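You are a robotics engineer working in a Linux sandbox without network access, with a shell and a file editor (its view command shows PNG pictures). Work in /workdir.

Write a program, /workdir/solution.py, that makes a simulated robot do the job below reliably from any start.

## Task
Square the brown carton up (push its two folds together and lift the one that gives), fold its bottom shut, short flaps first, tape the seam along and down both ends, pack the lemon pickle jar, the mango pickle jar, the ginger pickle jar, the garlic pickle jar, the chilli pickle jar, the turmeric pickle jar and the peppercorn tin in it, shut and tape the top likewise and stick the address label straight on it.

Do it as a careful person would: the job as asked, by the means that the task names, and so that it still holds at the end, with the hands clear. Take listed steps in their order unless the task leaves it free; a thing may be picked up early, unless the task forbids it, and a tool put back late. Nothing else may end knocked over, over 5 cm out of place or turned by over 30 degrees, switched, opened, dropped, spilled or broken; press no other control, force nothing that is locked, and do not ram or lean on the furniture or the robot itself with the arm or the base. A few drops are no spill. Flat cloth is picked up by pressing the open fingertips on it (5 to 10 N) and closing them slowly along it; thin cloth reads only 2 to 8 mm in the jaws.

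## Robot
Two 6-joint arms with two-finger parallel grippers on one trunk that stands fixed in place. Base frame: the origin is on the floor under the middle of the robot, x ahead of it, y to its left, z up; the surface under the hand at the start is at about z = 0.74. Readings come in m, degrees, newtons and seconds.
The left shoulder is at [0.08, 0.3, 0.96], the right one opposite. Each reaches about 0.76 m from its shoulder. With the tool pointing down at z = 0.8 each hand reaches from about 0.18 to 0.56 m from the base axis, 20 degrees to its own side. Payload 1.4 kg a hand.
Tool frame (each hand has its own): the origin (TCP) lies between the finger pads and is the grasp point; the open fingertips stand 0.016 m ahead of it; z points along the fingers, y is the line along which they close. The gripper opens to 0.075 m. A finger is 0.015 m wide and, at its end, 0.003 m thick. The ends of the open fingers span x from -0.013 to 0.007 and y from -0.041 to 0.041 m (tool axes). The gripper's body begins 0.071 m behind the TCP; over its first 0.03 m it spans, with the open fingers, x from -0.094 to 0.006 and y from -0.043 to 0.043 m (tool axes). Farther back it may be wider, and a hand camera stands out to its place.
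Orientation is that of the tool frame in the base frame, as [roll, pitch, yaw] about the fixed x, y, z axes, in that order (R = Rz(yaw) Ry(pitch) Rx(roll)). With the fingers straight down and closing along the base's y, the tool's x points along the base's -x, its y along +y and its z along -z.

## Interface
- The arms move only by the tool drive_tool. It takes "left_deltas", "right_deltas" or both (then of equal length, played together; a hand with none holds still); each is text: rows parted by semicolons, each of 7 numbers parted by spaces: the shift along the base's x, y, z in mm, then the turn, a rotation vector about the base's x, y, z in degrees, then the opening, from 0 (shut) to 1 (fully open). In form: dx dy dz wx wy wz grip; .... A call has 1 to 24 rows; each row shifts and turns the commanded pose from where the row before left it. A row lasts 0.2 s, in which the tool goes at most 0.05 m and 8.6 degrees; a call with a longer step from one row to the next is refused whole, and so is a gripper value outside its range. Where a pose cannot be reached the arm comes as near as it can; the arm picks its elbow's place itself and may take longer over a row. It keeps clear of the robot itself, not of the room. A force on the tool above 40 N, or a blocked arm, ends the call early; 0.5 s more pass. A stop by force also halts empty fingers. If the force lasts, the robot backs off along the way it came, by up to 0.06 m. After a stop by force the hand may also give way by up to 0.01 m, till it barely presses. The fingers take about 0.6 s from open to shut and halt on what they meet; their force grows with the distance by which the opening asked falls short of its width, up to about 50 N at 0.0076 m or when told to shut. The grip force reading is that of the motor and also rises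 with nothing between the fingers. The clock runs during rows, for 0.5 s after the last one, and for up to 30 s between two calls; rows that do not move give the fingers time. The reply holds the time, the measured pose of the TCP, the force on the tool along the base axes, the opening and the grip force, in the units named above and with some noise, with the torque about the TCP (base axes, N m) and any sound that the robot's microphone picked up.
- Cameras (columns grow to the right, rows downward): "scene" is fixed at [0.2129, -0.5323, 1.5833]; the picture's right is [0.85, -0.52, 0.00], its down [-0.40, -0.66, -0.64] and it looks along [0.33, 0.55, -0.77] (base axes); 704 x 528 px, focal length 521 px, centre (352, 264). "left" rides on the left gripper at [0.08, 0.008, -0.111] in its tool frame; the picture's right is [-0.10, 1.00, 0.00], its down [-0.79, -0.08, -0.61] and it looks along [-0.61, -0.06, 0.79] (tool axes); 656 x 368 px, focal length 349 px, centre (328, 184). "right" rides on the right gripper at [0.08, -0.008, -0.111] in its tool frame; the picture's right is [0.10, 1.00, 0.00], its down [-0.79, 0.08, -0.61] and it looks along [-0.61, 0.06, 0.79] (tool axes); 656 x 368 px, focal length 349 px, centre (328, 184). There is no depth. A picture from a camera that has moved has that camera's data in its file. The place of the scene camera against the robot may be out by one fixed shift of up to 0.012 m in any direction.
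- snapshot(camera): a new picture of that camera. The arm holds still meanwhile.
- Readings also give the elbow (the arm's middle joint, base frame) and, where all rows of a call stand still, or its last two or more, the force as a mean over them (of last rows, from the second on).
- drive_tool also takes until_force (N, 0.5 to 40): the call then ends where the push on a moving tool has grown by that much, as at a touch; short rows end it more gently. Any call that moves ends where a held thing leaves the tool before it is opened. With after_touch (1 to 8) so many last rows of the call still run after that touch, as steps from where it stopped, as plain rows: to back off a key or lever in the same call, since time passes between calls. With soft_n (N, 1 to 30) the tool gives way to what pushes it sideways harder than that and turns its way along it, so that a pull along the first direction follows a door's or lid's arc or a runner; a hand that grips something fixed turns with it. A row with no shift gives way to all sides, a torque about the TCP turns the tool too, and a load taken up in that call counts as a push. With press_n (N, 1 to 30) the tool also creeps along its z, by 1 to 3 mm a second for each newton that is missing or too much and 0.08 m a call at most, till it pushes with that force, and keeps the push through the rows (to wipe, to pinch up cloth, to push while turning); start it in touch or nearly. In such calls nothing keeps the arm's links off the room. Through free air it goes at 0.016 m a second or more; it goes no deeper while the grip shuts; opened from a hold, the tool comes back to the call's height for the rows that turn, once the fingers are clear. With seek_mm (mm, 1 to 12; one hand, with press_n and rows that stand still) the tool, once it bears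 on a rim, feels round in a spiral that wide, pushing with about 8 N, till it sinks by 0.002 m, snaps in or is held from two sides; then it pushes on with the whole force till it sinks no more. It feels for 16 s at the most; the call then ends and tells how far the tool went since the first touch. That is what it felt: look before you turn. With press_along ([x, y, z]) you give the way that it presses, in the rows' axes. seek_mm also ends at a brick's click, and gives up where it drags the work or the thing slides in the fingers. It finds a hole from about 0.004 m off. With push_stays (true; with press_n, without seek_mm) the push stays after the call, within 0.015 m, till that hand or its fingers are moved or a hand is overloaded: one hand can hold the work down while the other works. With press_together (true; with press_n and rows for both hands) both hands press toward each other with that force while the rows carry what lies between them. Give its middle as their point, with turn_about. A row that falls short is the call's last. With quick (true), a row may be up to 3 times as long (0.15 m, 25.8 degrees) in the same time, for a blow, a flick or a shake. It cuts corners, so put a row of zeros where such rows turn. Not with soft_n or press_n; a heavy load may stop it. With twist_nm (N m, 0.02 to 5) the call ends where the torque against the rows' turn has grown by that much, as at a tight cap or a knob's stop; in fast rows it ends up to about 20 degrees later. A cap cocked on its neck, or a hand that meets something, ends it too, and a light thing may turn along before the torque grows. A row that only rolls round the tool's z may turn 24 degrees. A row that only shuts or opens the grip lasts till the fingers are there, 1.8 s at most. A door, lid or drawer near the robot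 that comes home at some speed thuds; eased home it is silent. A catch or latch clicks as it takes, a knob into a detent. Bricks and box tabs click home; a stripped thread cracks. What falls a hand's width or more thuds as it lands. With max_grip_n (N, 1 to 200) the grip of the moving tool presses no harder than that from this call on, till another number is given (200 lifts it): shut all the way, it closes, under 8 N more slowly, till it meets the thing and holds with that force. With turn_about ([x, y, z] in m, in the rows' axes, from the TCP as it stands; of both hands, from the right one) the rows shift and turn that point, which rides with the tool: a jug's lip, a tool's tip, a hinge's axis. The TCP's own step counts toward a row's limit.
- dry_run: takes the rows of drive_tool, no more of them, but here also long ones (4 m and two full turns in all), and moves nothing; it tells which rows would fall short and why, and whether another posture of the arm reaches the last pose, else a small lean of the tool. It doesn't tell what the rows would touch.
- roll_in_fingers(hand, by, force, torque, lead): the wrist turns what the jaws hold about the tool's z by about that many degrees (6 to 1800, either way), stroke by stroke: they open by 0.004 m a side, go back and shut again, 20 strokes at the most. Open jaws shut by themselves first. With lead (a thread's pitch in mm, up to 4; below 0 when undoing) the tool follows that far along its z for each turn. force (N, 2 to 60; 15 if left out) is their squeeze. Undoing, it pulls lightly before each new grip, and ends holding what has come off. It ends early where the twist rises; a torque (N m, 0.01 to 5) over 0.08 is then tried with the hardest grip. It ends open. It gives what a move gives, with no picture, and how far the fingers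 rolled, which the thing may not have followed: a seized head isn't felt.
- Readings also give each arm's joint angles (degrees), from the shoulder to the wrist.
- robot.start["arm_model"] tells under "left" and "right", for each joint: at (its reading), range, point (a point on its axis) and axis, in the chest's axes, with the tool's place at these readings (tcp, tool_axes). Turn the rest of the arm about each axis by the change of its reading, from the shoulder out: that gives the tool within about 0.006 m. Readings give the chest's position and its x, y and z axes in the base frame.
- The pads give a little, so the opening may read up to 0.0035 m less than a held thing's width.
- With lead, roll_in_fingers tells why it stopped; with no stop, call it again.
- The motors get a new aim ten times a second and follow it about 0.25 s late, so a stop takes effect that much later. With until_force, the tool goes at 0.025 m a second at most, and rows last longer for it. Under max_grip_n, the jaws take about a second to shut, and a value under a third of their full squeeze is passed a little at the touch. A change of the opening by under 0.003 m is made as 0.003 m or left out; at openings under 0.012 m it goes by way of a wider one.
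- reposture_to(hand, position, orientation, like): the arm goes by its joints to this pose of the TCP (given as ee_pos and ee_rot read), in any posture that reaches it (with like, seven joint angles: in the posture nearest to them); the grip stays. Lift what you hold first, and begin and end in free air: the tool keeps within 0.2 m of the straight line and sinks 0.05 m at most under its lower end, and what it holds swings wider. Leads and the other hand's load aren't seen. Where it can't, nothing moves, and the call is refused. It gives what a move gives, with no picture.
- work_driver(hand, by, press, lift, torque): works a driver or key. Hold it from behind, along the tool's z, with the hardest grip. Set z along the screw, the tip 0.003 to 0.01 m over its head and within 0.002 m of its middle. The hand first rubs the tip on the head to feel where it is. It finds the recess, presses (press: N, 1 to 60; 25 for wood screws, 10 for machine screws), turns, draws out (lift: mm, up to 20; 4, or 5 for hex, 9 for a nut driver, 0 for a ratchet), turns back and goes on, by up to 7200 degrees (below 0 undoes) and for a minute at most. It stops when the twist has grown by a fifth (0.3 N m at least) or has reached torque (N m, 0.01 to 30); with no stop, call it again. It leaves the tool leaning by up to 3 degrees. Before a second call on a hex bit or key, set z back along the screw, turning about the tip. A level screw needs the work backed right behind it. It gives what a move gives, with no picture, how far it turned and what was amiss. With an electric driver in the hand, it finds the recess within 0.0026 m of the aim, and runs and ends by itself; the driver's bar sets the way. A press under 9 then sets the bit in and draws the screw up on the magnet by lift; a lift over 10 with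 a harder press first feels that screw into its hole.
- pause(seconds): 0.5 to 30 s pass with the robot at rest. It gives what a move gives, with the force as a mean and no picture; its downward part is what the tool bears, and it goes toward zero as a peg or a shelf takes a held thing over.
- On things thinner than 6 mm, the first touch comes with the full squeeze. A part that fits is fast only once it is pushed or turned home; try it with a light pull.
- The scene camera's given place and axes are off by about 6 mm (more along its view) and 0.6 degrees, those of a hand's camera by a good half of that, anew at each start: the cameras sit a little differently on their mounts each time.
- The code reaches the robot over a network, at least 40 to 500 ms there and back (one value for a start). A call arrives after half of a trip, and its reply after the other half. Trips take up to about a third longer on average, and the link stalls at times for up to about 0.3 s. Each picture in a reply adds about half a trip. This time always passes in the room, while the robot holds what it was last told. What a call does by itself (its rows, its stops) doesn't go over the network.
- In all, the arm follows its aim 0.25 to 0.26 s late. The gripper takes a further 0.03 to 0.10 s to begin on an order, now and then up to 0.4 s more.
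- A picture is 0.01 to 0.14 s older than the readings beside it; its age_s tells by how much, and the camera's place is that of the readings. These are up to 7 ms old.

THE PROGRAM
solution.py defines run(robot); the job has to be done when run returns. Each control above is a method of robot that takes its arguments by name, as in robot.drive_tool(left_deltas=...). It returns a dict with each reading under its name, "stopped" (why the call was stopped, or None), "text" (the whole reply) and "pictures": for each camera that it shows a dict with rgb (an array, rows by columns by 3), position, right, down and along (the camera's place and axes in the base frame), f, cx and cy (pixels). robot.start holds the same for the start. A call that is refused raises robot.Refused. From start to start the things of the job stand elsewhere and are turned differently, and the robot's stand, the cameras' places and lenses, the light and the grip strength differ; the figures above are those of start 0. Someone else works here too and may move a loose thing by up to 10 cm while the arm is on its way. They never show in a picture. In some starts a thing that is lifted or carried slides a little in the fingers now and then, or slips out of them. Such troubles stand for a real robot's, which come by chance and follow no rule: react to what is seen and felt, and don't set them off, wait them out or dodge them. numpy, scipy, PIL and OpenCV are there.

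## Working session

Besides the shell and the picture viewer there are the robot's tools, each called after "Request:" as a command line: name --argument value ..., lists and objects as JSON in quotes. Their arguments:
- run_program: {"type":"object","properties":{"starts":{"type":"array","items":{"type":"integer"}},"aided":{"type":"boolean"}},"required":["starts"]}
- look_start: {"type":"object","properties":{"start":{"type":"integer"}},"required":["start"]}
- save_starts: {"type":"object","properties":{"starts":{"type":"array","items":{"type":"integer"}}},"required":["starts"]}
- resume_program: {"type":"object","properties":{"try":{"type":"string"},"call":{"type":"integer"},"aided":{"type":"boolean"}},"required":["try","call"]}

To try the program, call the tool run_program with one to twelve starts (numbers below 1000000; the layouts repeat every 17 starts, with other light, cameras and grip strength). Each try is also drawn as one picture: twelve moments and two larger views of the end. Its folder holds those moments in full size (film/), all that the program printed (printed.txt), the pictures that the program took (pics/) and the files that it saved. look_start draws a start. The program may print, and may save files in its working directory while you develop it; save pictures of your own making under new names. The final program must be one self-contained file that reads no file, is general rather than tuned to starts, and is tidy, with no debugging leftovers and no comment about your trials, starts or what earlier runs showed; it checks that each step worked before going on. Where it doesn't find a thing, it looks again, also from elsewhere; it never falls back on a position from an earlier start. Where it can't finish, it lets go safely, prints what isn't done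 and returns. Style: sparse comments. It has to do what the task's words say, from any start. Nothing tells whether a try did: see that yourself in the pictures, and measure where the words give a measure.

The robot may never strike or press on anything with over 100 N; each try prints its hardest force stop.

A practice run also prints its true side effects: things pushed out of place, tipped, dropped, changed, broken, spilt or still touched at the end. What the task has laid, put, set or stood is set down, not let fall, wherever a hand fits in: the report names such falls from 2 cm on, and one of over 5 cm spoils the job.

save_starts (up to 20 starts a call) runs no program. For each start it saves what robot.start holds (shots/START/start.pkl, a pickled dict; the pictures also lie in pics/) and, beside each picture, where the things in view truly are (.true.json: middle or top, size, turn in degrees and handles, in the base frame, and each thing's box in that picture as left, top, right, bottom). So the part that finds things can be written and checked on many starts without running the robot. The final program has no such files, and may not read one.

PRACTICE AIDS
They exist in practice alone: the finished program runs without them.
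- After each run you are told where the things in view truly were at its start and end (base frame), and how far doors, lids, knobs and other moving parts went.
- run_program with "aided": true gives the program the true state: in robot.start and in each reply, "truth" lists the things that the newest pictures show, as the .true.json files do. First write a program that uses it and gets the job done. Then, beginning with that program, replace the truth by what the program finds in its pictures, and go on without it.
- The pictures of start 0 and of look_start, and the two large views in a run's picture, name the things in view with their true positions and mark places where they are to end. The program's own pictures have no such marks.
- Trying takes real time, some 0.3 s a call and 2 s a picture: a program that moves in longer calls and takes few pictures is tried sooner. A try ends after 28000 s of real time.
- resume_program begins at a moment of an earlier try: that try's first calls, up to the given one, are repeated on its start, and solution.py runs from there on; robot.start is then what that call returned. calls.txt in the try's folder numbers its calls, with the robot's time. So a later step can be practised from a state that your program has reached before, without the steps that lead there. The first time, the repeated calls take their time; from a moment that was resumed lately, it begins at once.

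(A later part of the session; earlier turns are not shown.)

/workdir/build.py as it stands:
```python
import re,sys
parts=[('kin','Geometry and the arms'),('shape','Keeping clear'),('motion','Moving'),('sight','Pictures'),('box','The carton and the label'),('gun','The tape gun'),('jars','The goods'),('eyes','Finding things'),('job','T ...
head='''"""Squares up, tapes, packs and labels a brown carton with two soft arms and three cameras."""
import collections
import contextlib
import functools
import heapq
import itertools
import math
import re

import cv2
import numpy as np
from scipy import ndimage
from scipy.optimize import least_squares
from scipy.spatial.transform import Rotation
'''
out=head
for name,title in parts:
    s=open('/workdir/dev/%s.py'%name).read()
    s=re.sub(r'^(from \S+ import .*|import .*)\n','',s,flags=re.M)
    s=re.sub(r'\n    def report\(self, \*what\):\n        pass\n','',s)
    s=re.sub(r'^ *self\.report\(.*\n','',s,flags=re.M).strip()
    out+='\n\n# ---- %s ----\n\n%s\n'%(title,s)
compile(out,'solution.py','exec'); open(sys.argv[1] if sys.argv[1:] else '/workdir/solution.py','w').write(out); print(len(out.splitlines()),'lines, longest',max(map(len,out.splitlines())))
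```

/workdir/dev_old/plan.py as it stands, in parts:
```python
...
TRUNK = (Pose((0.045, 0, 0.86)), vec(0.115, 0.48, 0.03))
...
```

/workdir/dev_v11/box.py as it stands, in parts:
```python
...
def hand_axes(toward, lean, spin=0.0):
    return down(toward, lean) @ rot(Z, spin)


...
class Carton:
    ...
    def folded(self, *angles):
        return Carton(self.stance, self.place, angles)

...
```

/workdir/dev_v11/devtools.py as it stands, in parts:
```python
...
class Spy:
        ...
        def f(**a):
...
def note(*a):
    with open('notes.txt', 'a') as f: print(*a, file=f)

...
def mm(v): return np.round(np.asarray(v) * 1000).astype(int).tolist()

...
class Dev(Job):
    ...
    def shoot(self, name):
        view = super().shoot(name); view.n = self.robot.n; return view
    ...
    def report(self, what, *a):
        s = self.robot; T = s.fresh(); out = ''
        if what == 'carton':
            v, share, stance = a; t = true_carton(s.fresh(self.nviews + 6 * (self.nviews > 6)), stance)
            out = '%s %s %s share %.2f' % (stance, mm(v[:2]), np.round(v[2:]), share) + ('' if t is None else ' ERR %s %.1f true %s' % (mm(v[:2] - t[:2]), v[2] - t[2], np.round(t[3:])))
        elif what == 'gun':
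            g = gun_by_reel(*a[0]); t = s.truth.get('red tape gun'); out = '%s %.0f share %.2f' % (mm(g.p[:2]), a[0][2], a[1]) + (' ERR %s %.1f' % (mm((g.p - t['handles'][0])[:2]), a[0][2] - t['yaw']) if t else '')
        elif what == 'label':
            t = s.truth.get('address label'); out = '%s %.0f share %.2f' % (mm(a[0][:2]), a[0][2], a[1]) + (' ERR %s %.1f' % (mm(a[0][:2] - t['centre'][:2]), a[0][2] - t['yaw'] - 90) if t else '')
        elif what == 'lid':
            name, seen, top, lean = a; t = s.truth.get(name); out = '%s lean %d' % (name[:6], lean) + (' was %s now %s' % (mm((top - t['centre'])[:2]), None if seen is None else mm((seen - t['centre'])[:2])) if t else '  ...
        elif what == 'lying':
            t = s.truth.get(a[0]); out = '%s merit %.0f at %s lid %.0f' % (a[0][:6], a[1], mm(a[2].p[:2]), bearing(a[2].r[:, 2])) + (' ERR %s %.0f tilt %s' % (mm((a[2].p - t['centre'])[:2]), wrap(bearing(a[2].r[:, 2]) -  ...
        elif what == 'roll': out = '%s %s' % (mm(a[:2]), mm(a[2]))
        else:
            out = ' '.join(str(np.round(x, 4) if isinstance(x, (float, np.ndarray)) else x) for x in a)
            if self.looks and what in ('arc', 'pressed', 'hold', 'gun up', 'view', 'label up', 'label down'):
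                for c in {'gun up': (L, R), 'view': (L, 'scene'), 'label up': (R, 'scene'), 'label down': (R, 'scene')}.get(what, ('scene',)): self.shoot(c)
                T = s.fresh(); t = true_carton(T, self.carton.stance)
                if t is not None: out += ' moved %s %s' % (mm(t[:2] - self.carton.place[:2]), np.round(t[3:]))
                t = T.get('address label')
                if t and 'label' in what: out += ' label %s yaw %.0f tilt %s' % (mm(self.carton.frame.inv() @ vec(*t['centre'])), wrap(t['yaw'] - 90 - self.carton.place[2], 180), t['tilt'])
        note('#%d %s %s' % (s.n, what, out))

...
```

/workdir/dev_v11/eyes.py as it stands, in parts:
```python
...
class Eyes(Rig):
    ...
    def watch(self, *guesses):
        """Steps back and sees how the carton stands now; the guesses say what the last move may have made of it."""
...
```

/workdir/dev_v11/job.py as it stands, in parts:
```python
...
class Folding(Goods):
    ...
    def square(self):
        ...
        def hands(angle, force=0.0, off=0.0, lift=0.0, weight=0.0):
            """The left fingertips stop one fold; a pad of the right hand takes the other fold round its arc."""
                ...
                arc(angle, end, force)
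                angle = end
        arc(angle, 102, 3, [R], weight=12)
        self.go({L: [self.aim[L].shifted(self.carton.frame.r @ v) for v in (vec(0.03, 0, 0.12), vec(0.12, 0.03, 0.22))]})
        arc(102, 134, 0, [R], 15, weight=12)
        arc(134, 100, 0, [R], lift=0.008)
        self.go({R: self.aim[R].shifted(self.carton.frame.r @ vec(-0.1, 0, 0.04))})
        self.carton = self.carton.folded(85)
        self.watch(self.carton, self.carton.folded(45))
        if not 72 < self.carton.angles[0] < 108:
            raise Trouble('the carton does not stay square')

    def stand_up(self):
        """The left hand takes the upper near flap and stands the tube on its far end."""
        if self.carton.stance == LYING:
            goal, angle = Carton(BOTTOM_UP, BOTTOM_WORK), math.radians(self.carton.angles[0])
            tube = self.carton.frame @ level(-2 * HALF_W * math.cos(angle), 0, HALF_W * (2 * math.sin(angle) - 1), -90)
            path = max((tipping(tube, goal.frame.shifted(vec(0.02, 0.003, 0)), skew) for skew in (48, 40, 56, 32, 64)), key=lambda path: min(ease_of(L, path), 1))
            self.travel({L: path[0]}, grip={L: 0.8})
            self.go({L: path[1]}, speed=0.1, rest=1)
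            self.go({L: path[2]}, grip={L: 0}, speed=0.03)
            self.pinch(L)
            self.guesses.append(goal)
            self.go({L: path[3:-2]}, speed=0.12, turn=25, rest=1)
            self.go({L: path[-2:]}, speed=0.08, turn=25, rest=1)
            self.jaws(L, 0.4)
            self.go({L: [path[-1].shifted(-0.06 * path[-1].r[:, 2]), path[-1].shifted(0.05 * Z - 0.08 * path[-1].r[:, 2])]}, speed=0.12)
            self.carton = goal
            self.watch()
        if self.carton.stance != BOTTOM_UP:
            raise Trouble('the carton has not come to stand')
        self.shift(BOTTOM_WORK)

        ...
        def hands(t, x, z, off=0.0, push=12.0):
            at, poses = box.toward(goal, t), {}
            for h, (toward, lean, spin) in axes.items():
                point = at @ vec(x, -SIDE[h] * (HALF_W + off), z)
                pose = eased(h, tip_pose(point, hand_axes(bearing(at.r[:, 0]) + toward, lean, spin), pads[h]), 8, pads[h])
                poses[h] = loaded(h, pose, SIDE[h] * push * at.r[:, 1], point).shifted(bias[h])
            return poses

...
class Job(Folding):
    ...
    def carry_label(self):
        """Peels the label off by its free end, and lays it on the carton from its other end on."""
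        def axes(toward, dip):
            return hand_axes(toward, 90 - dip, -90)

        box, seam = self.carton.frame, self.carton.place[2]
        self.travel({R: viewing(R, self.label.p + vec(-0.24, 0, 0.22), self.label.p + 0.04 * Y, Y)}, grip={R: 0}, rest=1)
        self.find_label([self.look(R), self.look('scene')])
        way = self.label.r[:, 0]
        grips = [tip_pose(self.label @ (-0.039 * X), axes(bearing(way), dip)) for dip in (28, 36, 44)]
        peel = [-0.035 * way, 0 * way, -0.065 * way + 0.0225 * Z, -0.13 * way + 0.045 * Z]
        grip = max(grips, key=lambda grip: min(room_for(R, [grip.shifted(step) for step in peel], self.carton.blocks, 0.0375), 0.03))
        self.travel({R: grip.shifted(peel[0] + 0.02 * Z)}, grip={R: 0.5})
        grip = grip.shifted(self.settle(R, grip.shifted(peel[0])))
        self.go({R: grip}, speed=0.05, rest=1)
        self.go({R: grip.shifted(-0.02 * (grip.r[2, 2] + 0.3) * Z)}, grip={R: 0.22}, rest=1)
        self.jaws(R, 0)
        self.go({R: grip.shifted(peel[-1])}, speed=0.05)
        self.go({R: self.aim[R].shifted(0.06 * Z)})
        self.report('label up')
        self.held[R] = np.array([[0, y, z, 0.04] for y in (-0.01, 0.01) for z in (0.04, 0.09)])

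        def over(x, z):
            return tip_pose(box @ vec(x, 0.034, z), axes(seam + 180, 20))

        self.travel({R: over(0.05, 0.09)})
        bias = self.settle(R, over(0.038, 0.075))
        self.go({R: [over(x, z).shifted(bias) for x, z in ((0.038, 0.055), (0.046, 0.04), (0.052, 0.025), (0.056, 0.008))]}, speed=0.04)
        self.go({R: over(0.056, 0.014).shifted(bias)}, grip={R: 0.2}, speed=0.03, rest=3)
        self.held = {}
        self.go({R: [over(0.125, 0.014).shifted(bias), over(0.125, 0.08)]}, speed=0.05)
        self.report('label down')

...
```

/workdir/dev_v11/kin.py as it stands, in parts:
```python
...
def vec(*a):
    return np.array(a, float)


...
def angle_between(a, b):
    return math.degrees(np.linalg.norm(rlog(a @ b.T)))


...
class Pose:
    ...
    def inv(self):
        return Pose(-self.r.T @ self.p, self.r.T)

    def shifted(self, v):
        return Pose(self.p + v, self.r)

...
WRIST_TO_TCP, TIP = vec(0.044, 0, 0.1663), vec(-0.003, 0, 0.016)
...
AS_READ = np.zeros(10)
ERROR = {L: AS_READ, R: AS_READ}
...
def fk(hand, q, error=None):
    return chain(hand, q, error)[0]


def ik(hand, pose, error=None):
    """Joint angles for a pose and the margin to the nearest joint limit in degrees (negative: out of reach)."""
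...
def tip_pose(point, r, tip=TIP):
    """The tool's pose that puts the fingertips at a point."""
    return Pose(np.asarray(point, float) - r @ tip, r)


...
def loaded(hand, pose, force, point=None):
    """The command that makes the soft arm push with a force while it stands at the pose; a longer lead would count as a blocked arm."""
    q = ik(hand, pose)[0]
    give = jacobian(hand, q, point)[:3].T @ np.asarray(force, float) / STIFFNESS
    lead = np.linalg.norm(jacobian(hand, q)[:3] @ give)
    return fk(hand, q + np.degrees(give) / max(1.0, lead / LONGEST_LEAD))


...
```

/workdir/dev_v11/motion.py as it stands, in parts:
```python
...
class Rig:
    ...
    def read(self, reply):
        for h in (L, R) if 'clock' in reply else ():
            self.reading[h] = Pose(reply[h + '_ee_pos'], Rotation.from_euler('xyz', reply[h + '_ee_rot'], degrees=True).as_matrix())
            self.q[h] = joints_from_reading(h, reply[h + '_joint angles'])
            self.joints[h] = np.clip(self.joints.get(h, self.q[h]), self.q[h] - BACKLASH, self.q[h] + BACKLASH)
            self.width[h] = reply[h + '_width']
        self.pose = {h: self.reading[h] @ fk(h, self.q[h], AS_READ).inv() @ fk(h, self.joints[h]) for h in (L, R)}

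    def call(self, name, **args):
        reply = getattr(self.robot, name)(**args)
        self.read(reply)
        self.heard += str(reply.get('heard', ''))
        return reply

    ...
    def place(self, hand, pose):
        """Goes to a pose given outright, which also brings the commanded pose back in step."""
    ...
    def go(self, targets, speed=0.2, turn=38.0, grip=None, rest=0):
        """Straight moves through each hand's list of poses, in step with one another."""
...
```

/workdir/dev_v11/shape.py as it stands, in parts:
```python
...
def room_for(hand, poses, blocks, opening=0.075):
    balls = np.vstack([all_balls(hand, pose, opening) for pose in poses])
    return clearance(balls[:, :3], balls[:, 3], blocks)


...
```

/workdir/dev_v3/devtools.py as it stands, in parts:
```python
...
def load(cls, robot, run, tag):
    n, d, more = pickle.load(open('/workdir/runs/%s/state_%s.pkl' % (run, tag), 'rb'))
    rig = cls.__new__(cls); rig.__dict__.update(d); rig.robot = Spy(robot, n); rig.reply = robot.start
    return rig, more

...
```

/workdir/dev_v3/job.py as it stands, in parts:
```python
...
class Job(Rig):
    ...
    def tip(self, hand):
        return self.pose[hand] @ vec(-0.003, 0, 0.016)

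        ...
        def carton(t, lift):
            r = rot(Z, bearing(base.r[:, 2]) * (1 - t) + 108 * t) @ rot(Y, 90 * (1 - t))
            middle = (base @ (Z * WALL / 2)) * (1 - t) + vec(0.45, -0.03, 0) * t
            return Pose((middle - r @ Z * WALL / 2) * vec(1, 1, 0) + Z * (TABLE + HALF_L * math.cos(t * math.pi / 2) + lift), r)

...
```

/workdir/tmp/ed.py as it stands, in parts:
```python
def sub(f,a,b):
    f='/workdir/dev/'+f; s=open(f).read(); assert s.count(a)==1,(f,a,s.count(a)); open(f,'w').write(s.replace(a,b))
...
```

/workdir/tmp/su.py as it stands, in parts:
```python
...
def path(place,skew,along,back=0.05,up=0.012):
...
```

View /workdir/tmp/m.png

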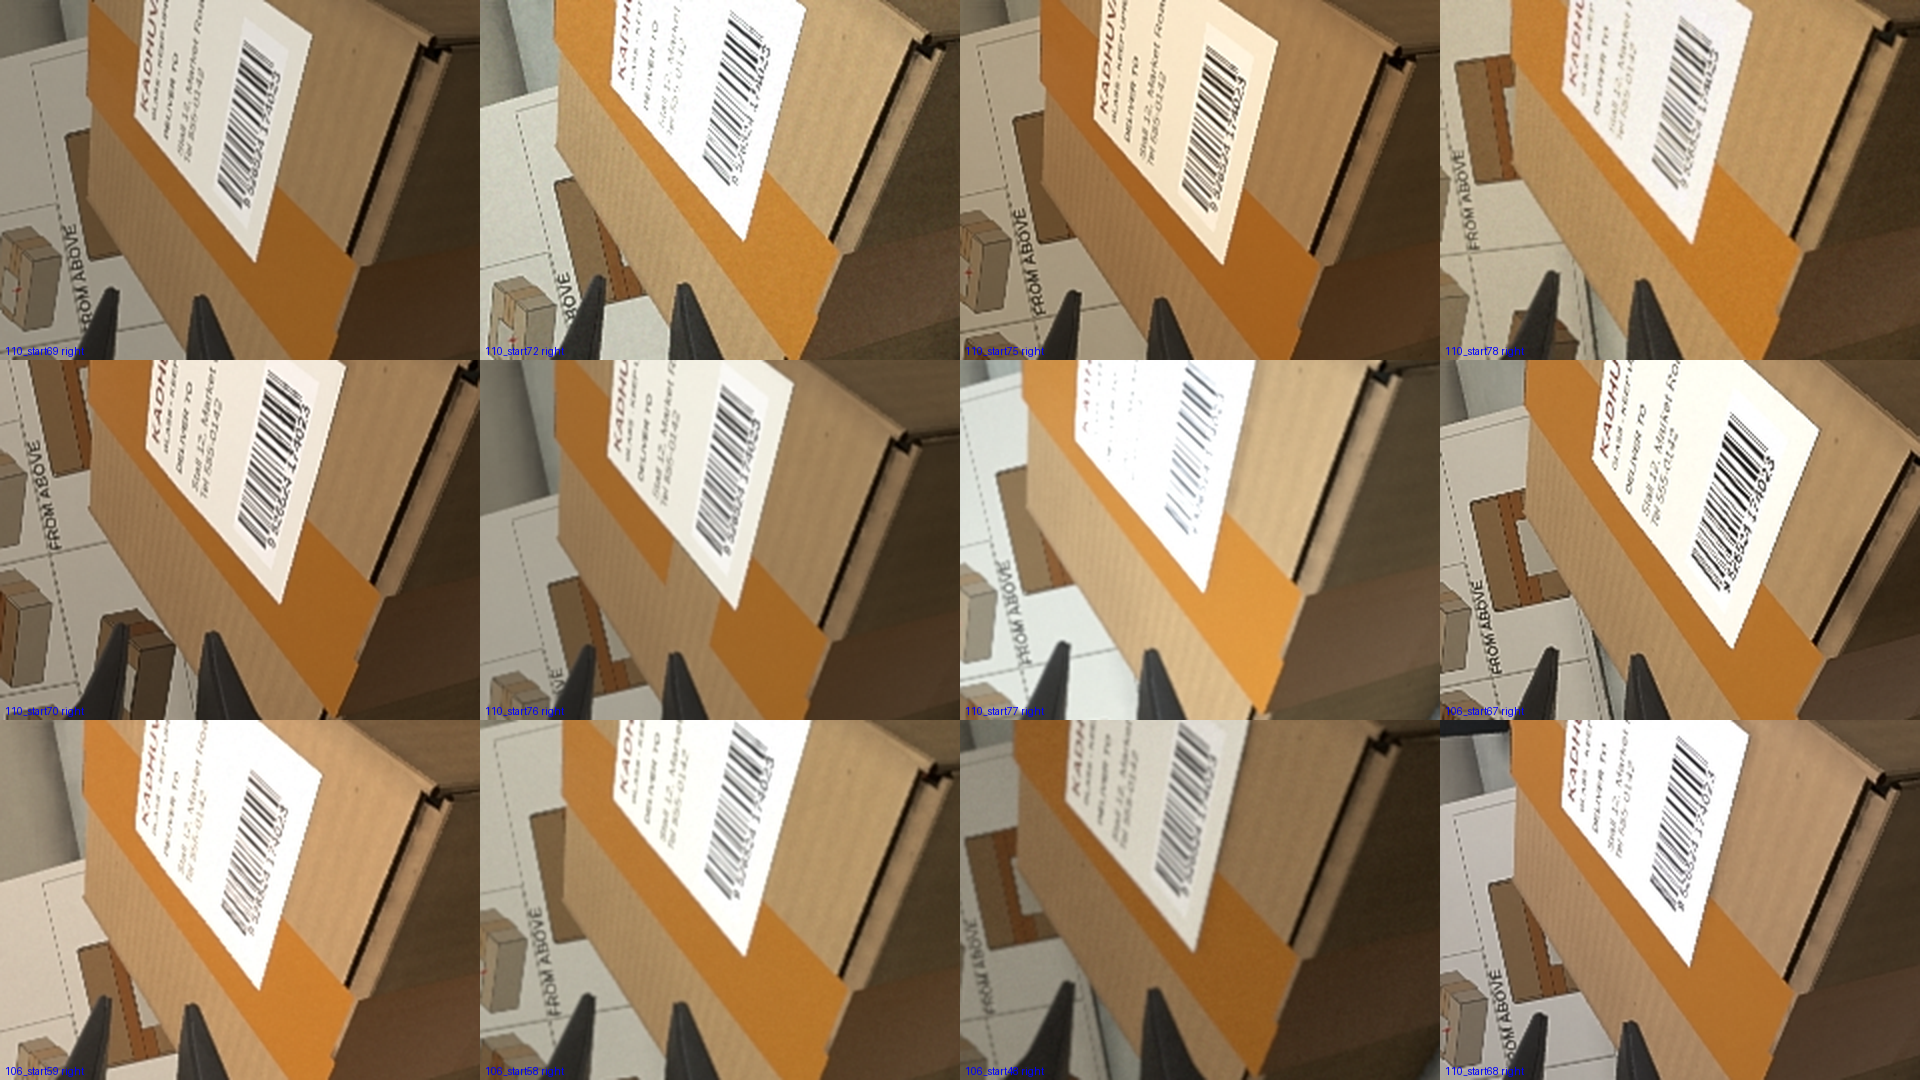

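```bash
cd /workdir/runs; awk '{k=substr($1,2)+0; if (k>=95 && k<=106) print}' 110_start74/moves.txt | cut -c1-160; echo; awk '{k=substr($1,2)+0; if (k>=59 && k<=84) print}' 110_start71/moves.txt | cut -c1-160; sed -n '/== 1 /,/== 2 /p' 110_start71/notes.txt | cut -c1-130; for d in 110_start* 106_start*; do n=$(grep -m1 'arc 134' $d/notes.txt | cut -d' ' -f1 | tr -d '#'); [ -n "$n" ] && echo $d $(grep -m1 'arc 102' $d/notes.txt | sed 's/.*moved//') $(grep -m1 'arc 134' $d/notes.txt | sed 's/.*moved//') $(grep "^#$((n-1)) " $d/moves.txt | cut -c1-100); done; sed -n 243,253p ../dev/job.py
```

```text
#95 l tip[426, 155, 743] miss[-2, -13, -1] F[1, 4, 5] w0 r tip[429, -102, 902] miss[-4, 17, -2] F[-2, -4, 2] w75
#97 l tip[426, 155, 742] miss[-1, -5, -6] F[0, 2, 6] w0 r tip[428, -53, 919] miss[-1, 9, -3] F[-3, -3, 0] w75
#99 r tip[432, 21, 901] miss[-28, -20, -47] F[-2, -2, 12] w75
#101 l tip[394, 271, 953] miss[0, 0, 3] F[0, -1, -2] w0
#102 r tip[428, 65, 869] miss[0, 0, 0] F[0, 1, 2] w75
#106 l tip[394, 272, 952] miss[0, -1, 1] F[0, 1, 1] w0 r tip[427, 65, 869] miss[0, 0, 0] F[0, 1, 1] w75

#59 l tip[398, 441, 835] miss[0, 0, 1] F[0, -1, -2] w75
#60 l tip[328, 178, 839] miss[-1, -2, 1] F[0, 1, 1] w0 r tip[530, -142, 854] miss[-1, 0, 2] F[-7, -2, -1] w75
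#64 l tip[328, 180, 752] miss[1, 0, 2] F[-1, 0, 3] w0 r tip[531, -140, 763] miss[0, 2, 4] F[-8, -3, 0] w75
#65 l tip[329, 178, 743] miss[0, 0, 0] F[0, 0, 0] w0 r tip[536, -138, 759] miss[0, 0, 0] F[-2, -1, -1] w75
#69 l tip[328, 178, 743] miss[1, 0, 0] F[0, 0, 0] w0 r tip[536, -138, 759] miss[0, 0, 0] F[-2, -1, 0] w75
#70 l tip[333, 173, 749] miss[-4, 5, -6] F[-1, -2, 2] w30 r tip[536, -138, 759] miss[0, 0, 0] F[-2, 0, 0] w75
#71 l tip[316, 193, 845] miss[3, 0, 2] F[0, 0, -3] w30 r tip[539, -148, 868] miss[-1, -2, -1] F[-7, -1, -2] w75
#74 l tip[263, 297, 1090] miss[0, 1, 0] F[0, 1, -2] w0 r tip[409, -390, 1089] miss[1, -2, 2] F[3, 0, 2] w0
#78 l tip[325, 182, 840] miss[1, 0, 0] F[0, -1, 2] w0 r tip[527, -136, 853] miss[0, -1, 1] F[-6, -1, 0] w75
#82 l tip[328, 181, 753] miss[1, 0, 1] F[-1, 1, 2] w0 r tip[531, -136, 766] miss[1, -1, 1] F[1, 0, 0] w75
#83 l tip[325, 179, 739] miss[4, 2, -7] F[-4, 8, 18] w0 r tip[535, -135, 757] miss[-3, -2, -11] F[-9, -1, 4] w75
#84 l tip[326, 180, 740] miss[3, 1, -1] F[1, 2, 0] w0 r tip[530, -133, 763] miss[-1, 1, 2] F[11, 1, -2] w75
== 1 square the carton up: call 19 t 26
#22 lid lemon  lean 46 was [-1, -1] now [1, -1]
#36 lid ginger lean 0 was [0, 2] now [0, 1]
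#49 lid mango  lean 0 was [0, 2] now [-1, 2]
#63 carton lying [367, 57] [122.   2.   0.] share 0.98 ERR [2, 4] -0.5 true [2.]
!! #65 stopped in row 5 (left hand): the force on the tool passed its limit at 40 N (the readings are from after the stop); the co
#77 carton lying [363, 59] [122.   1.   0.] share 0.97
#81 carton lying [367, 58] [123.   2.   0.] share 0.98 ERR [2, 5] -0.3 true [2.]
#85 miss -0.0003 0.7518
#87 arc 0 0.3755 0.7401 0.7534 moved [-10, 8] [2.]
#89 arc 8 0.3698 0.7405 0.7626 moved [-10, 9] [5.]
#91 arc 14 0.3661 0.7406 0.7807 moved [-9, 9] [12.]
#93 arc 25 0.3626 0.7404 0.8118 moved [-9, 9] [24.]
#95 arc 45 0.3465 0.7402 0.8648 moved [-9, 9] [47.]
#97 arc 60 0.3314 0.7398 0.8874 moved [-9, 9] [60.]
#99 arc 80 0.2995 0.7393 0.9076 moved [-9, 8] [81.]
#101 arc 102 0.2392 0.7393 0.9022 moved [-8, 7] [109.]
#104 arc 134 0.2646 0.956 0.8696 moved [14, -17] [135.]
#106 arc 100 0.3104 0.9566 0.9141 moved [16, -12] [135.]
#111 carton lying [379, 54] [123.  86.   0.] share 0.97 ERR [-4, 8] 1.8 true [89.]
== 2 stand it bottom up: call 111 t 161
110_start68 [-3, 12] [108.] [3, -8] [135.] #76 r tip[381, 65, 863] miss[-17, -2, -49] F[-3, -8, 14] w74
110_start69 [2, 9] [108.] [0, -12] [135.] #102 r tip[396, 37, 864] miss[-12, -3, -48] F[-5, -6, 15] w75
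110_start70 [-3, 15] [107.] [-3, -1] [135.] #148 r tip[433, -17, 862] miss[-19, -7, -44] F[-4, -6, 14] w75
110_start71 [-8, 7] [109.] [14, -17] [135.] #103 r tip[376, 98, 869] miss[-28, -4, -54] F[-2, -10, 15] w75
110_start72 [0, 10] [109.] [-1, -8] [135.] #106 r tip[457, 42, 864] miss[-17, -2, -51] F[-3, -7, 13] w75
110_start73 [-4, 18] [107.] [3, 7] [135.] #101 r tip[385, 75, 861] miss[-24, -16, -49] F[-4, -7, 13] w75
110_start74 [3, 8] [110.] [-9, -48] [135.] #494 r tip[420, 41, 871] miss[-9, 21, -66] F[-6, -9, 20] w75
110_start75 [0, 11] [108.] [-1, -8] [135.] #156 r tip[354, 53, 863] miss[-12, -5, -42] F[-5, -7, 14] w75
110_start76 [-10, 11] [108.] [3, -3] [135.] #103 r tip[378, 27, 863] miss[-25, -16, -39] F[1, -5, 15] w75
110_start77 [-4, 10] [112.] [-15, -51] [135.] #191 r tip[420, 54, 871] miss[-9, 27, -61] F[-6, -10, 17] w75
110_start78 [2, 6] [108.] [0, -12] [135.] #100 r tip[444, 34, 864] miss[-15, -3, -49] F[-4, -7, 14] w75
110_start79 [-3, 12] [110.] [-29, -48] [135.] #102 r tip[461, 8, 872] miss[-2, 28, -63] F[-5, -8, 19] w75
106_start48 [-8, 5] [109.] [4, -9] [135.] #100 r tip[379, 99, 867] miss[-23, -6, -54] F[-2, -8, 15] w74
106_start51 [-1, 13] [109.] [3, -5] [135.] #75 r tip[381, 66, 865] miss[-20, -6, -49] F[-3, -8, 15] w75
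106_start52 [1, 8] [108.] [-2, -12] [135.] #102 r tip[398, 41, 865] miss[-12, -3, -48] F[-6, -7, 16] w75
106_start54 [-11, 5] [110.] [2, -32] [135.] #115 r tip[384, 87, 874] miss[-31, 2, -60] F[-3, -9, 17] w75
106_start58 [2, 13] [107.] [1, -1] [135.] #330 r tip[358, 59, 860] miss[-18, -12, -42] F[-3, -6, 12] w74
106_start59 [-8, 9] [107.] [4, -4] [135.] #102 r tip[377, 24, 864] miss[-25, -12, -39] F[-1, -6, 15] w75
106_start60 [-5, 12] [110.] [-16, -52] [135.] #147 r tip[423, 49, 873] miss[-9, 29, -60] F[-6, -10, 18] w75
106_start62 [1, 10] [110.] [-6, -17] [135.] #100 r tip[469, 30, 861] miss[-12, 6, -57] F[-5, -6, 14] w75
106_start63 [-7, 14] [108.] [-3, -7] [135.] #119 r tip[434, 28, 867] miss[-20, -4, -51] F[-4, -8, 14] w75
106_start64 [-1, 7] [111.] [2, -25] [135.] #154 r tip[423, 107, 867] miss[-21, 9, -61] F[-1, -6, 16] w74
106_start66 [-6, 12] [109.] [3, -6] [135.] #88 r tip[419, 87, 866] miss[-20, -4, -61] F[-2, -7, 16] w74
106_start67 [-5, 3] [115.] [-4, -17] [135.] #103 r tip[483, 67, 866] miss[-27, 8, -61] F[-4, -8, 15] w75
        def arc(start, end, force, sides=(L, R), rest=1, **more):
            poses = [hands(angle, force, **more) for angle in np.linspace(start, end, 2 + int(abs(end - start) / 5))[1:]]
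            self.go({h: [pose[h] for pose in poses] for h in sides}, speed=0.08, rest=rest)
            self.report('arc', end, np.linalg.norm(self.tip(L) - self.pose[R] @ pad), self.tip(L)[2], (self.pose[R] @ pad)[2])
            return np.linalg.norm(self.tip(L) - self.pose[R] @ pad)

        def buckle(height):
            self.go(hands(0, off=0.032, lift=0.014))
            self.go(hands(0, off=0.032, lift=-0.008), speed=0.022, rest=1)
            level_of[L], crease = self.tip(L)[2] - TABLE, min(TABLE + 0.005, (self.pose[R] @ pad)[2]) + height
            level_of[R] = crease - TABLE - 0.001
```

```bash
cd /workdir/tmp; export OMP_NUM_THREADS=1; python - <<'E'
from ed import *
sub('job.py','''        self.go({R: grip.shifted(-0.02 * (grip.r[2, 2] + 0.3) * Z)}, grip={R: 0.22}, rest=1)
''','')
sub('job.py','''            poses = [hands(angle, force, **more) for angle in np.linspace(start, end, 2 + int(abs(end - start) / 5))[1:]]
''','''            poses = [hands(angle, force, **more) for angle in np.linspace(start, end, 2 + int(abs(end - start) / 5))[1:]]
            self.guesses = [self.carton.folded(angle) for angle in (self.carton.angles[0], 45, 85) if angle < end + 30]
''')
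sub('job.py','''        self.watch(self.carton, self.carton.folded(45))
''','''        self.watch()
''')
E
cat > /workdir/solution.py <<'E'
import sys; sys.path.insert(0,'/workdir/dev')
from devtools import *
def now():
    with open('stamp','w') as f: f.write('x')
    return os.path.getmtime('stamp')
def run(robot):
    _, d, err = pickle.load(open('/workdir/runs/110_start70/state_12.pkl', 'rb'))
    g = Dev.__new__(Dev); g.__dict__.update(d); g.robot = Spy(robot, 679); kin.ERROR.update(err); g.joints={}; g.read(robot.start)
    g.aim, g.sent, g.lead, g.grip = dict(g.pose), dict(g.reading), {h: np.zeros(6) for h in (L, R)}, {L: 0, R: 0.2}
    box, seam = g.carton.frame, g.carton.place[2]
    def timed(what, f):
        t, c = now(), g.robot.clock
        try: f()
        except Exception as e: note('!!', e)
        dt, dc = now() - t, g.robot.clock - c
        note('%s: real %.1f robot %.1f tip %s' % (what, dt, dc, mm(box.inv() @ g.tip(R)))); return dt / max(dc, .1)
    def over(x, z, dip=20, force=0): return loaded(R, tip_pose(box @ vec(x, 0.03, z), hand_axes(seam + 180, 90 - dip, -90)), -force * Z)
    probe = lambda: timed('  probe', lambda: g.call('pause', seconds=0.5))
    start = g.aim[R]
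    timed('withdraw', lambda: g.go({R: start.shifted(0.05 * box.r[:, 0])}, speed=0.05))
    slow = probe()
    timed('rise', lambda: g.go({R: over(0.07, 0.03, 45)}, grip={R: 0}))
    for x in (0.062, 0.035, 0.01, -0.03):
        timed('dab %.0f' % (x * 1000), lambda: g.go({R: [over(x, 0.012, 50), over(x, 0, 50, 5), over(x, 0, 50, 5), over(x, 0.016, 50)]}, speed=0.1))
        slow = probe()
    for c in (R, 'scene'): g.shoot(c)
E
```

```text
(no output)
```

Request:
resume_program --try "110_start70" --call 679 --aided true

```text
start 70: the program ran to its end; ended at 1045 s after 13 calls; force stops 0; side effects: none; picture: runs/111_start70/film.png
truly, at the start (base frame, m): brown carton middle [0.435, -0.07, 0.742], turned -90.0 degrees; lemon pickle jar middle [0.317, 0.129, 0.775], turned -117.0 degrees; brown carton inside top [0.393, -0.07, 0.823], turned -90.0 degrees; mango pickle jar middle [0.483, 0.282, 0.775], turned -104.0 degrees; ginger pickle jar middle [0.449, 0.101, 0.775], turned -111.0 degrees; garlic pickle jar middle [0.392, 0.271, 0.775], turned -17.0 degrees; chilli pickle jar middle [0.429, 0.181, 0.775], turned 22.0 degrees; turmeric pickle jar middle [0.296, 0.252, 0.775], turned 52.0 degrees; peppercorn tin middle [0.537, 0.171, 0.766], turned 158.0 degrees; address label middle [0.65, -0.41, 0.815], turned -90.0 degrees; brown carton left bottom flap middle [0.35, -0.04, 0.748], turned to 0.0 degrees (shut 90.0, open 0.0); brown carton front bottom flap middle [0.346, -0.07, 0.742], turned to 0.0 degrees (shut 90.0, open 0.0); brown carton left wall middle [0.435, -0.04, 0.748], turned to 2.0 degrees (shut 90.0, open 0.0); brown carton back bottom flap middle [0.346, -0.23, 0.751], turned to 0.0 degrees (shut 90.0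, open 0.0); brown carton right bottom flap middle [0.35, -0.26, 0.745], turned to -0.0 degrees (shut 90.0, open 0.0); brown carton back wall middle [0.435, -0.23, 0.751], turned to 178.0 degrees (shut 90.0, open 0.0)
truly, at the end (base frame, m): brown carton middle [0.394, -0.124, 0.79], turned 138.0 degrees; lemon pickle jar middle [0.491, -0.102, 0.782], turned -16.0 degrees; brown carton inside top [0.449, -0.064, 0.748], turned 138.0 degrees; mango pickle jar middle [0.386, -0.006, 0.782], turned -146.0 degrees; ginger pickle jar middle [0.444, -0.131, 0.782], turned -36.0 degrees; garlic pickle jar middle [0.516, -0.05, 0.782], turned -146.0 degrees; chilli pickle jar middle [0.374, -0.066, 0.782], turned 88.0 degrees; turmeric pickle jar middle [0.446, 0.009, 0.782], turned -87.0 degrees; peppercorn tin middle [0.447, -0.056, 0.769], turned -125.0 degrees; address label middle [0.418, -0.072, 0.84], turned -131.0 degrees; brown carton front top flap middle [0.422, -0.094, 0.838], turned to 90.2 degrees (shut 90.0, open 0.0); brown carton left top flap middle [0.5, -0.111, 0.834], turned to 89.9 degrees (shut 90.0, open 0.0); brown carton back top flap middle [0.475, -0.031, 0.838], turned to 90.2 degrees (shut 90.0, open 0.0); brown carton right top flap middle [0.396, -0.014, 0.834], turned to 89.9 degrees (shut 90.0, open 0.0); brown carton front bottom flap middle [0.422, -0.094, 0.742], turned to 90.0 degrees (shut 90.0, open 0.0); brown carton left wall middle [0.531, -0.138, 0.79], turned to 89.0 degrees (shut 90.0, open 0.0)
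truly, parts that move: brown carton left bottom flap turns from 90 (shut) to 0 (open) degrees: 0 at the start, -1.1 to 165.9 on the way, 89.7 at the end; brown carton front bottom flap turns from 90 (shut) to 0 (open) degrees: 0 at the start, -1.5 to 90.3 on the way, 90 at the end; brown carton left wall turns from 90 (shut) to 0 (open) degrees: 2 at the start, 2 to 135 on the way, 89 at the end; brown carton back bottom flap turns from 90 (shut) to 0 (open) degrees: 0 at the start, -13.3 to 90.4 on the way, 90.1 at the end; brown carton right bottom flap turns from 90 (shut) to 0 (open) degrees: -0 at the start, -0 to 169.3 on the way, 89.7 at the end; brown carton back wall turns from 90 (shut) to 0 (open) degrees: 178 at the start, 45 to 178 on the way, 91 at the end; brown carton left top flap turns from 90 (shut) to 0 (open) degrees: 0 at the start, -2 to 100.2 on the way, 89.9 at the end; brown carton front top flap turns from 90 (shut) to 0 (open) degrees: 0 at the start, -0.2 to 90.3 on the way, 90.2 at the end
```

```bash
cd /workdir/runs; cat 111*/notes.txt
```

```text
withdraw: real 122.1 robot 1.8 tip [106, 36, 17]
  probe: real 141.7 robot 1.1 tip [106, 36, 17]
rise: real 243.3 robot 1.4 tip [73, 28, 35]
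dab 62: real 109.7 robot 1.9 tip [65, 32, 16]
  probe: real 2.1 robot 1.2 tip [65, 32, 16]
dab 35: real 2.9 robot 2.0 tip [39, 29, 20]
  probe: real 1.4 robot 1.1 tip [39, 29, 20]
dab 10: real 4.2 robot 2.0 tip [12, 30, 18]
  probe: real 2.0 robot 1.1 tip [12, 29, 19]
dab -30: real 3.2 robot 2.3 tip [-27, 28, 19]
  probe: real 1.4 robot 1.1 tip [-27, 28, 19]
```

```bash
cd /workdir/tmp; export OMP_NUM_THREADS=1; sed -n '/^def loaded/,/^$/p' ../dev/kin.py; python - <<'E'
from ed import *
sub('job.py','''        def over(x, z):
            return tip_pose(box @ vec(x, 0.034, z), axes(seam + 180, 20))
''','''        def over(x, z, force=0.0):
            return loaded(R, tip_pose(box @ vec(x, 0.034, z), axes(seam + 180, 20)), -force * Z)
''')
sub('job.py','''        self.go({R: [over(0.125, 0.014).shifted(bias), over(0.125, 0.08)]}, speed=0.05)
''','''        slide_out = [(0.066, 0.014), (0.076, 0.014), (0.09, 0.014), (0.125, 0.018), (0.092, 0.036)]
        dab_end = [(x, z, force) for x in (0.06, 0.046) for z, force in ((0.028, 0), (0.012, 1), (0.01, 6), (0.01, 6), (0.028, 0))]
        self.go({R: [over(*step).shifted(bias) for step in slide_out + dab_end + [(0.12, 0.08)]]})
''')
E
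cat > /workdir/solution.py <<'E'
import sys; sys.path.insert(0,'/workdir/dev')
from devtools import *
def now():
    with open('stamp','w') as f: f.write('x')
    return os.path.getmtime('stamp')
def run(robot):
    _, d, err = pickle.load(open('/workdir/runs/110_start70/state_12.pkl', 'rb'))
    g = Dev.__new__(Dev); g.__dict__.update(d); g.robot = Spy(robot, 679); kin.ERROR.update(err); g.joints={}; g.read(robot.start)
    g.aim, g.sent, g.lead, g.grip = dict(g.pose), dict(g.reading), {h: np.zeros(6) for h in (L, R)}, {L: 0, R: 0.2}
    box, seam = g.carton.frame, g.carton.place[2]
    def timed(what, f):
        t, c = now(), g.robot.clock
        try: f()
        except Exception as e: note('!!', e)
        dt, dc = now() - t, g.robot.clock - c
        note('%s: real %.1f robot %.1f tip %s' % (what, dt, dc, mm(box.inv() @ g.tip(R)))); return dt / max(dc, .1)
    def over(x, z, force=0.0): return loaded(R, tip_pose(box @ vec(x, 0.034, z), hand_axes(seam + 180, 70, -90)), -force * Z)
    probe = lambda: timed('  probe', lambda: g.call('pause', seconds=0.5))
    g.aim[R] = over(0.056, 0.014); g.sent[R] = fk(R, ik(R, g.aim[R])[0], AS_READ); bias = 0 * X
    note('start', mm(box.inv() @ g.tip(R)))
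    slide_out = [(0.066, 0.014), (0.076, 0.014), (0.09, 0.014), (0.125, 0.018), (0.092, 0.036)]
    dab_end = [(x, z, force) for x in (0.06, 0.046) for z, force in ((0.028, 0), (0.012, 1), (0.01, 6), (0.01, 6), (0.028, 0))]
    timed('all', lambda: g.go({R: [over(*step).shifted(bias) for step in slide_out + dab_end + [(0.12, 0.08)]]}))
    note(g.robot.last['text'][:300])
    probe()
    for c in (R, 'scene'): g.shoot(c)
    g.report('label down')
E
python - <<'E'
import sys; sys.path.insert(0,'/workdir/dev')
from devtools import *
_, d, err = pickle.load(open('/workdir/runs/110_start70/state_12.pkl', 'rb')); kin.ERROR.update(err); c=d['carton']; box,seam=c.frame,c.place[2]
def over(x, z, force=0.0): return loaded(R, tip_pose(box @ vec(x, 0.034, z), hand_axes(seam + 180, 70, -90)), -force * Z)
steps=[(.056,.014),(0.066, 0.014), (0.076, 0.014), (0.09, 0.014), (0.125, 0.018), (0.092, 0.036)]+[(x, z, force) for x in (0.06, 0.046) for z, force in ((0.028, 0), (0.012, 1), (0.01, 6), (0.01, 6), (0.028, 0))]+[(.12,.08)]
ps=[over(*s) for s in steps]
for s,a,b in zip(steps[1:],ps,ps[1:]): print(s,mm(box.inv()@(b@TIP)),'step %.0f mm %.1f deg'%(1e3*np.linalg.norm(a.p-b.p),angle_between(a.r,b.r)),'margin %.0f'%ik(R,b)[1],'room %.0f'%(1e3*room_for(R,[over(*s[:2])],c.blocks,0.015)), 'trunk %.0f'%(1e3*room_for(R,[over(*s[:2])],[TRUNK],0.015)))
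E
```

```text
def loaded(hand, pose, force, point=None):
    """The command that makes the soft arm push with a force while it stands at the pose; a longer lead would count as a blocked arm."""
    q = ik(hand, pose)[0]
    give = jacobian(hand, q, point)[:3].T @ np.asarray(force, float) / STIFFNESS
    lead = np.linalg.norm(jacobian(hand, q)[:3] @ give)
    return fk(hand, q + np.degrees(give) / max(1.0, lead / LONGEST_LEAD))

(0.066, 0.014) [66, 34, 14] step 10 mm 0.0 deg margin -4 room 1 trunk 52
(0.076, 0.014) [76, 34, 14] step 10 mm 0.0 deg margin -8 room 1 trunk 45
(0.09, 0.014) [90, 34, 14] step 14 mm 0.0 deg margin -13 room 1 trunk 34
(0.125, 0.018) [125, 34, 18] step 35 mm 0.0 deg margin -28 room 20 trunk 10
(0.092, 0.036) [92, 34, 36] step 38 mm 0.0 deg margin -16 room 23 trunk 39
(0.06, 0.028, 0) [60, 34, 28] step 33 mm 0.0 deg margin -4 room 15 trunk 59
(0.06, 0.012, 1) [61, 35, 8] step 20 mm 0.7 deg margin -2 room -1 trunk 56
(0.06, 0.01, 6) [66, 42, -15] step 24 mm 3.6 deg margin 0 room -3 trunk 56
(0.06, 0.01, 6) [66, 42, -15] step 0 mm 0.0 deg margin 0 room -3 trunk 56
(0.06, 0.028, 0) [60, 34, 28] step 43 mm 4.3 deg margin -4 room 15 trunk 59
(0.046, 0.028, 0) [46, 34, 28] step 14 mm 0.0 deg margin 1 room 15 trunk 62
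(0.046, 0.012, 1) [47, 35, 8] step 20 mm 0.8 deg margin 4 room -1 trunk 60
(0.046, 0.01, 6) [52, 42, -16] step 24 mm 3.8 deg margin 5 room -3 trunk 59
(0.046, 0.01, 6) [52, 42, -16] step 0 mm 0.0 deg margin 5 room -3 trunk 59
(0.046, 0.028, 0) [46, 34, 28] step 44 mm 4.5 deg margin 1 room 15 trunk 62
(0.12, 0.08) [120, 34, 80] step 90 mm 0.0 deg margin -36 room 70 trunk 45
```

Request:
resume_program --try "110_start70" --call 679 --aided true

```text
start 70: the program ran to its end; ended at 1034 s after 6 calls; force stops 0; side effects: none; picture: runs/112_start70/film.png
truly, at the start (base frame, m): brown carton middle [0.435, -0.07, 0.742], turned -90.0 degrees; lemon pickle jar middle [0.317, 0.129, 0.775], turned -117.0 degrees; brown carton inside top [0.393, -0.07, 0.823], turned -90.0 degrees; mango pickle jar middle [0.483, 0.282, 0.775], turned -104.0 degrees; ginger pickle jar middle [0.449, 0.101, 0.775], turned -111.0 degrees; garlic pickle jar middle [0.392, 0.271, 0.775], turned -17.0 degrees; chilli pickle jar middle [0.429, 0.181, 0.775], turned 22.0 degrees; turmeric pickle jar middle [0.296, 0.252, 0.775], turned 52.0 degrees; peppercorn tin middle [0.537, 0.171, 0.766], turned 158.0 degrees; address label middle [0.65, -0.41, 0.815], turned -90.0 degrees; brown carton left bottom flap middle [0.35, -0.04, 0.748], turned to 0.0 degrees (shut 90.0, open 0.0); brown carton front bottom flap middle [0.346, -0.07, 0.742], turned to 0.0 degrees (shut 90.0, open 0.0); brown carton left wall middle [0.435, -0.04, 0.748], turned to 2.0 degrees (shut 90.0, open 0.0); brown carton back bottom flap middle [0.346, -0.23, 0.751], turned to 0.0 degrees (shut 90.0, open 0.0); brown carton right bottom flap middle [0.35, -0.26, 0.745], turned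 to -0.0 degrees (shut 90.0, open 0.0); brown carton back wall middle [0.435, -0.23, 0.751], turned to 178.0 degrees (shut 90.0, open 0.0)
truly, at the end (base frame, m): brown carton middle [0.394, -0.124, 0.79], turned 138.0 degrees; chilli pickle jar middle [0.374, -0.066, 0.782], turned 88.0 degrees; address label middle [0.418, -0.072, 0.84], turned -131.0 degrees; brown carton right top flap middle [0.396, -0.014, 0.834], turned to 89.9 degrees (shut 90.0, open 0.0); brown carton right wall middle [0.366, 0.013, 0.79], turned to 89.0 degrees (shut 90.0, open 0.0); brown carton front top flap middle [0.422, -0.094, 0.838], turned to 90.2 degrees (shut 90.0, open 0.0); brown carton back top flap middle [0.475, -0.031, 0.838], turned to 90.2 degrees (shut 90.0, open 0.0); brown carton right bottom flap middle [0.396, -0.014, 0.745], turned to 89.7 degrees (shut 90.0, open 0.0); brown carton back wall middle [0.503, -0.001, 0.79], turned to 91.0 degrees (shut 90.0, open 0.0); brown carton left top flap middle [0.5, -0.111, 0.834], turned to 89.9 degrees (shut 90.0, open 0.0); brown carton left wall middle [0.531, -0.138, 0.79], turned to 89.0 degrees (shut 90.0, open 0.0)
truly, parts that move: brown carton left bottom flap turns from 90 (shut) to 0 (open) degrees: 0 at the start, 0 to 0 on the way, 0 at the end; brown carton front bottom flap turns from 90 (shut) to 0 (open) degrees: 0 at the start, 0 to 0 on the way, 0 at the end; brown carton left wall turns from 90 (shut) to 0 (open) degrees: 2 at the start, 2 to 89 on the way, 89 at the end; brown carton back bottom flap turns from 90 (shut) to 0 (open) degrees: 0 at the start, 0 to 0 on the way, 0 at the end; brown carton right bottom flap turns from 90 (shut) to 0 (open) degrees: -0 at the start, -0 to 89.7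 on the way, 89.7 at the end; brown carton back wall turns from 90 (shut) to 0 (open) degrees: 178 at the start, 91 to 178 on the way, 91 at the end; brown carton right top flap turns from 90 (shut) to 0 (open) degrees: 89.9 at the start, 89.9 to 89.9 on the way, 89.9 at the end; brown carton front top flap turns from 90 (shut) to 0 (open) degrees: 90.2 at the start, 90.2 to 90.2 on the way, 90.2 at the end
```

```bash
cd /workdir/runs; cat 112*/notes.txt; ls 112*/pics
```

```text
start [54, 35, 14]
all: real 183.5 robot 4.9 tip [121, 37, 81]
clock: 1032.1
left_ee_pos: [0.2588, 0.297, 1.0913]
left_ee_rot: [146.4, 29.5, 126.7]
left_wrist_force: [-0.7, 1.4, -1.0]
left_moment: [-0.01, -0.04, -0.06]
left_width: 0.0
left_gripper_force: 39.5
left_joint angles: [17.6, -41.2, 0.0, 114.0, 65.0, 102.1, -31.3]
left_elbow: [-0.087, 0.3461, 1.1589]
r
  probe: real 1.7 robot 1.1 tip [122, 37, 82]
#685 label down  moved [1, -1] [90. 90. 90. 90.] label [14, 28, 2] yaw 2 tilt 0
740_right.json
740_right.png
741_scene.json
741_scene.png
742_right.json
742_right.png
743_scene.json
743_scene.png
```

```bash
cd /workdir/tmp; export OMP_NUM_THREADS=1; python mont.py m.png 2 1.2 ../runs/112_start70/pics/742_right.png ../runs/112_start70/pics/743_scene.png; python - <<'E'
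from ed import *
sub('job.py','''        """Peels the label off by its free end, and lays it on the carton from its other end on."""''','''        """Peels the label off by its free end, lays it on the carton from its other end on, and presses the loose end down at once."""''')
E
(time python fake.py) 2>&1 | cut -c1-20,150-260 | grep -i 'fail\|real\|| .'; cd ..; python build.py; python -m pyflakes solution.py 2>&1 | head; grep -n '#' solution.py | cut -c1-200; grep -n 'open(\|pickle\|truth\|print' solution.py
```

```text
real	1m54.282s
2134 lines, longest 174
python3.13: No module named pyflakes
17:# ---- Geometry and the arms ----
102:# Joints: base yaw (to the left), shoulder, elbow, wrist pitch, wrist yaw (to the left), roll.
109:# How far each arm's joints (degrees) and foot (m) lie from where they are read, and whether it sags; the survey finds it.
230:# ---- Keeping clear ----
379:# ---- Moving ----
534:# ---- Pictures ----
786:# ---- The carton and the label ----
791:# Where the carton stands (x, y, heading of its seam) for both hands to reach its bottom, its inside and its top.
889:# ---- The tape gun ----
891:# The tape gun's frame lies in the middle of its handle, x toward the roller, z along the reel's axle.
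902:# The tool in the gun's frame: to turn the gun on the table, to take it for taping, and as it then sits.
904:# Its weight drops the gun below the hand's aim, whether it is carried lying or upright.
940:# ---- The goods ----
942:# Places in the carton: along, across, how far along it is entered, the lean of the hand, and the side to which its camera points.
992:# ---- Finding things ----
998:# Half the height, the radius, the lid's radius and the height of the lid's lower edge over the middle.
1000:# Hue, strength and purity of the coloured lids, as `lid_name` measures them.
1002:# Tool positions and `hand_axes` from which the two cameras see the whole table with the wrists turned many ways.
1331:# ---- The job ----
995:GOODS = ['lemon pickle jar', 'mango pickle jar', 'ginger pickle jar', 'garlic pickle jar', 'chilli pickle jar', 'turmeric pickle jar', TIN]
2106:            print('Trouble:', trouble)
2132:            print('Not done: %s.' % ', '.join(what for what, _ in STEPS[k:]))
2134:    print('Done: the carton is packed, taped and labelled.')
```

View /workdir/tmp/m.png

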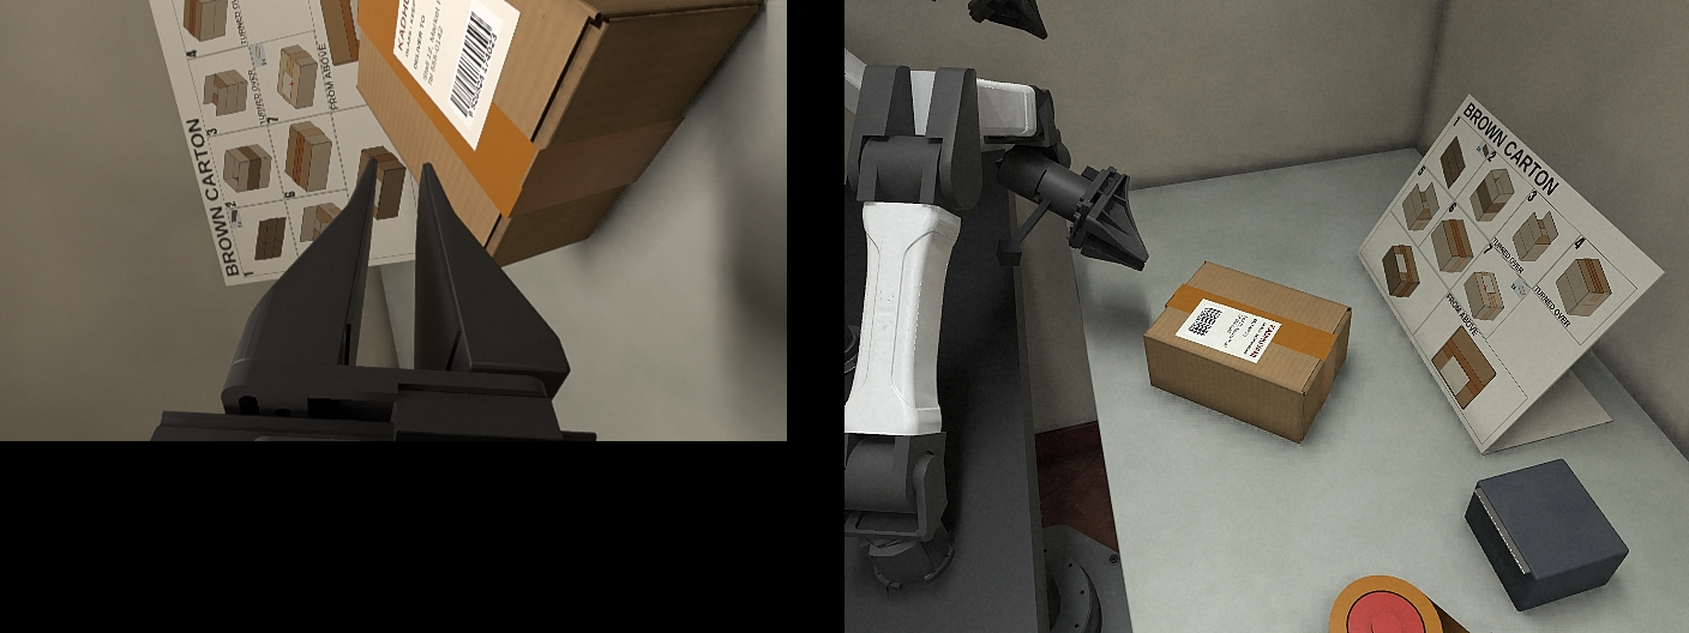

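```bash
cd /workdir; cp -r dev dev_v12; cp solution.py tmp/solution_113.py
```

```text
(no output)
```

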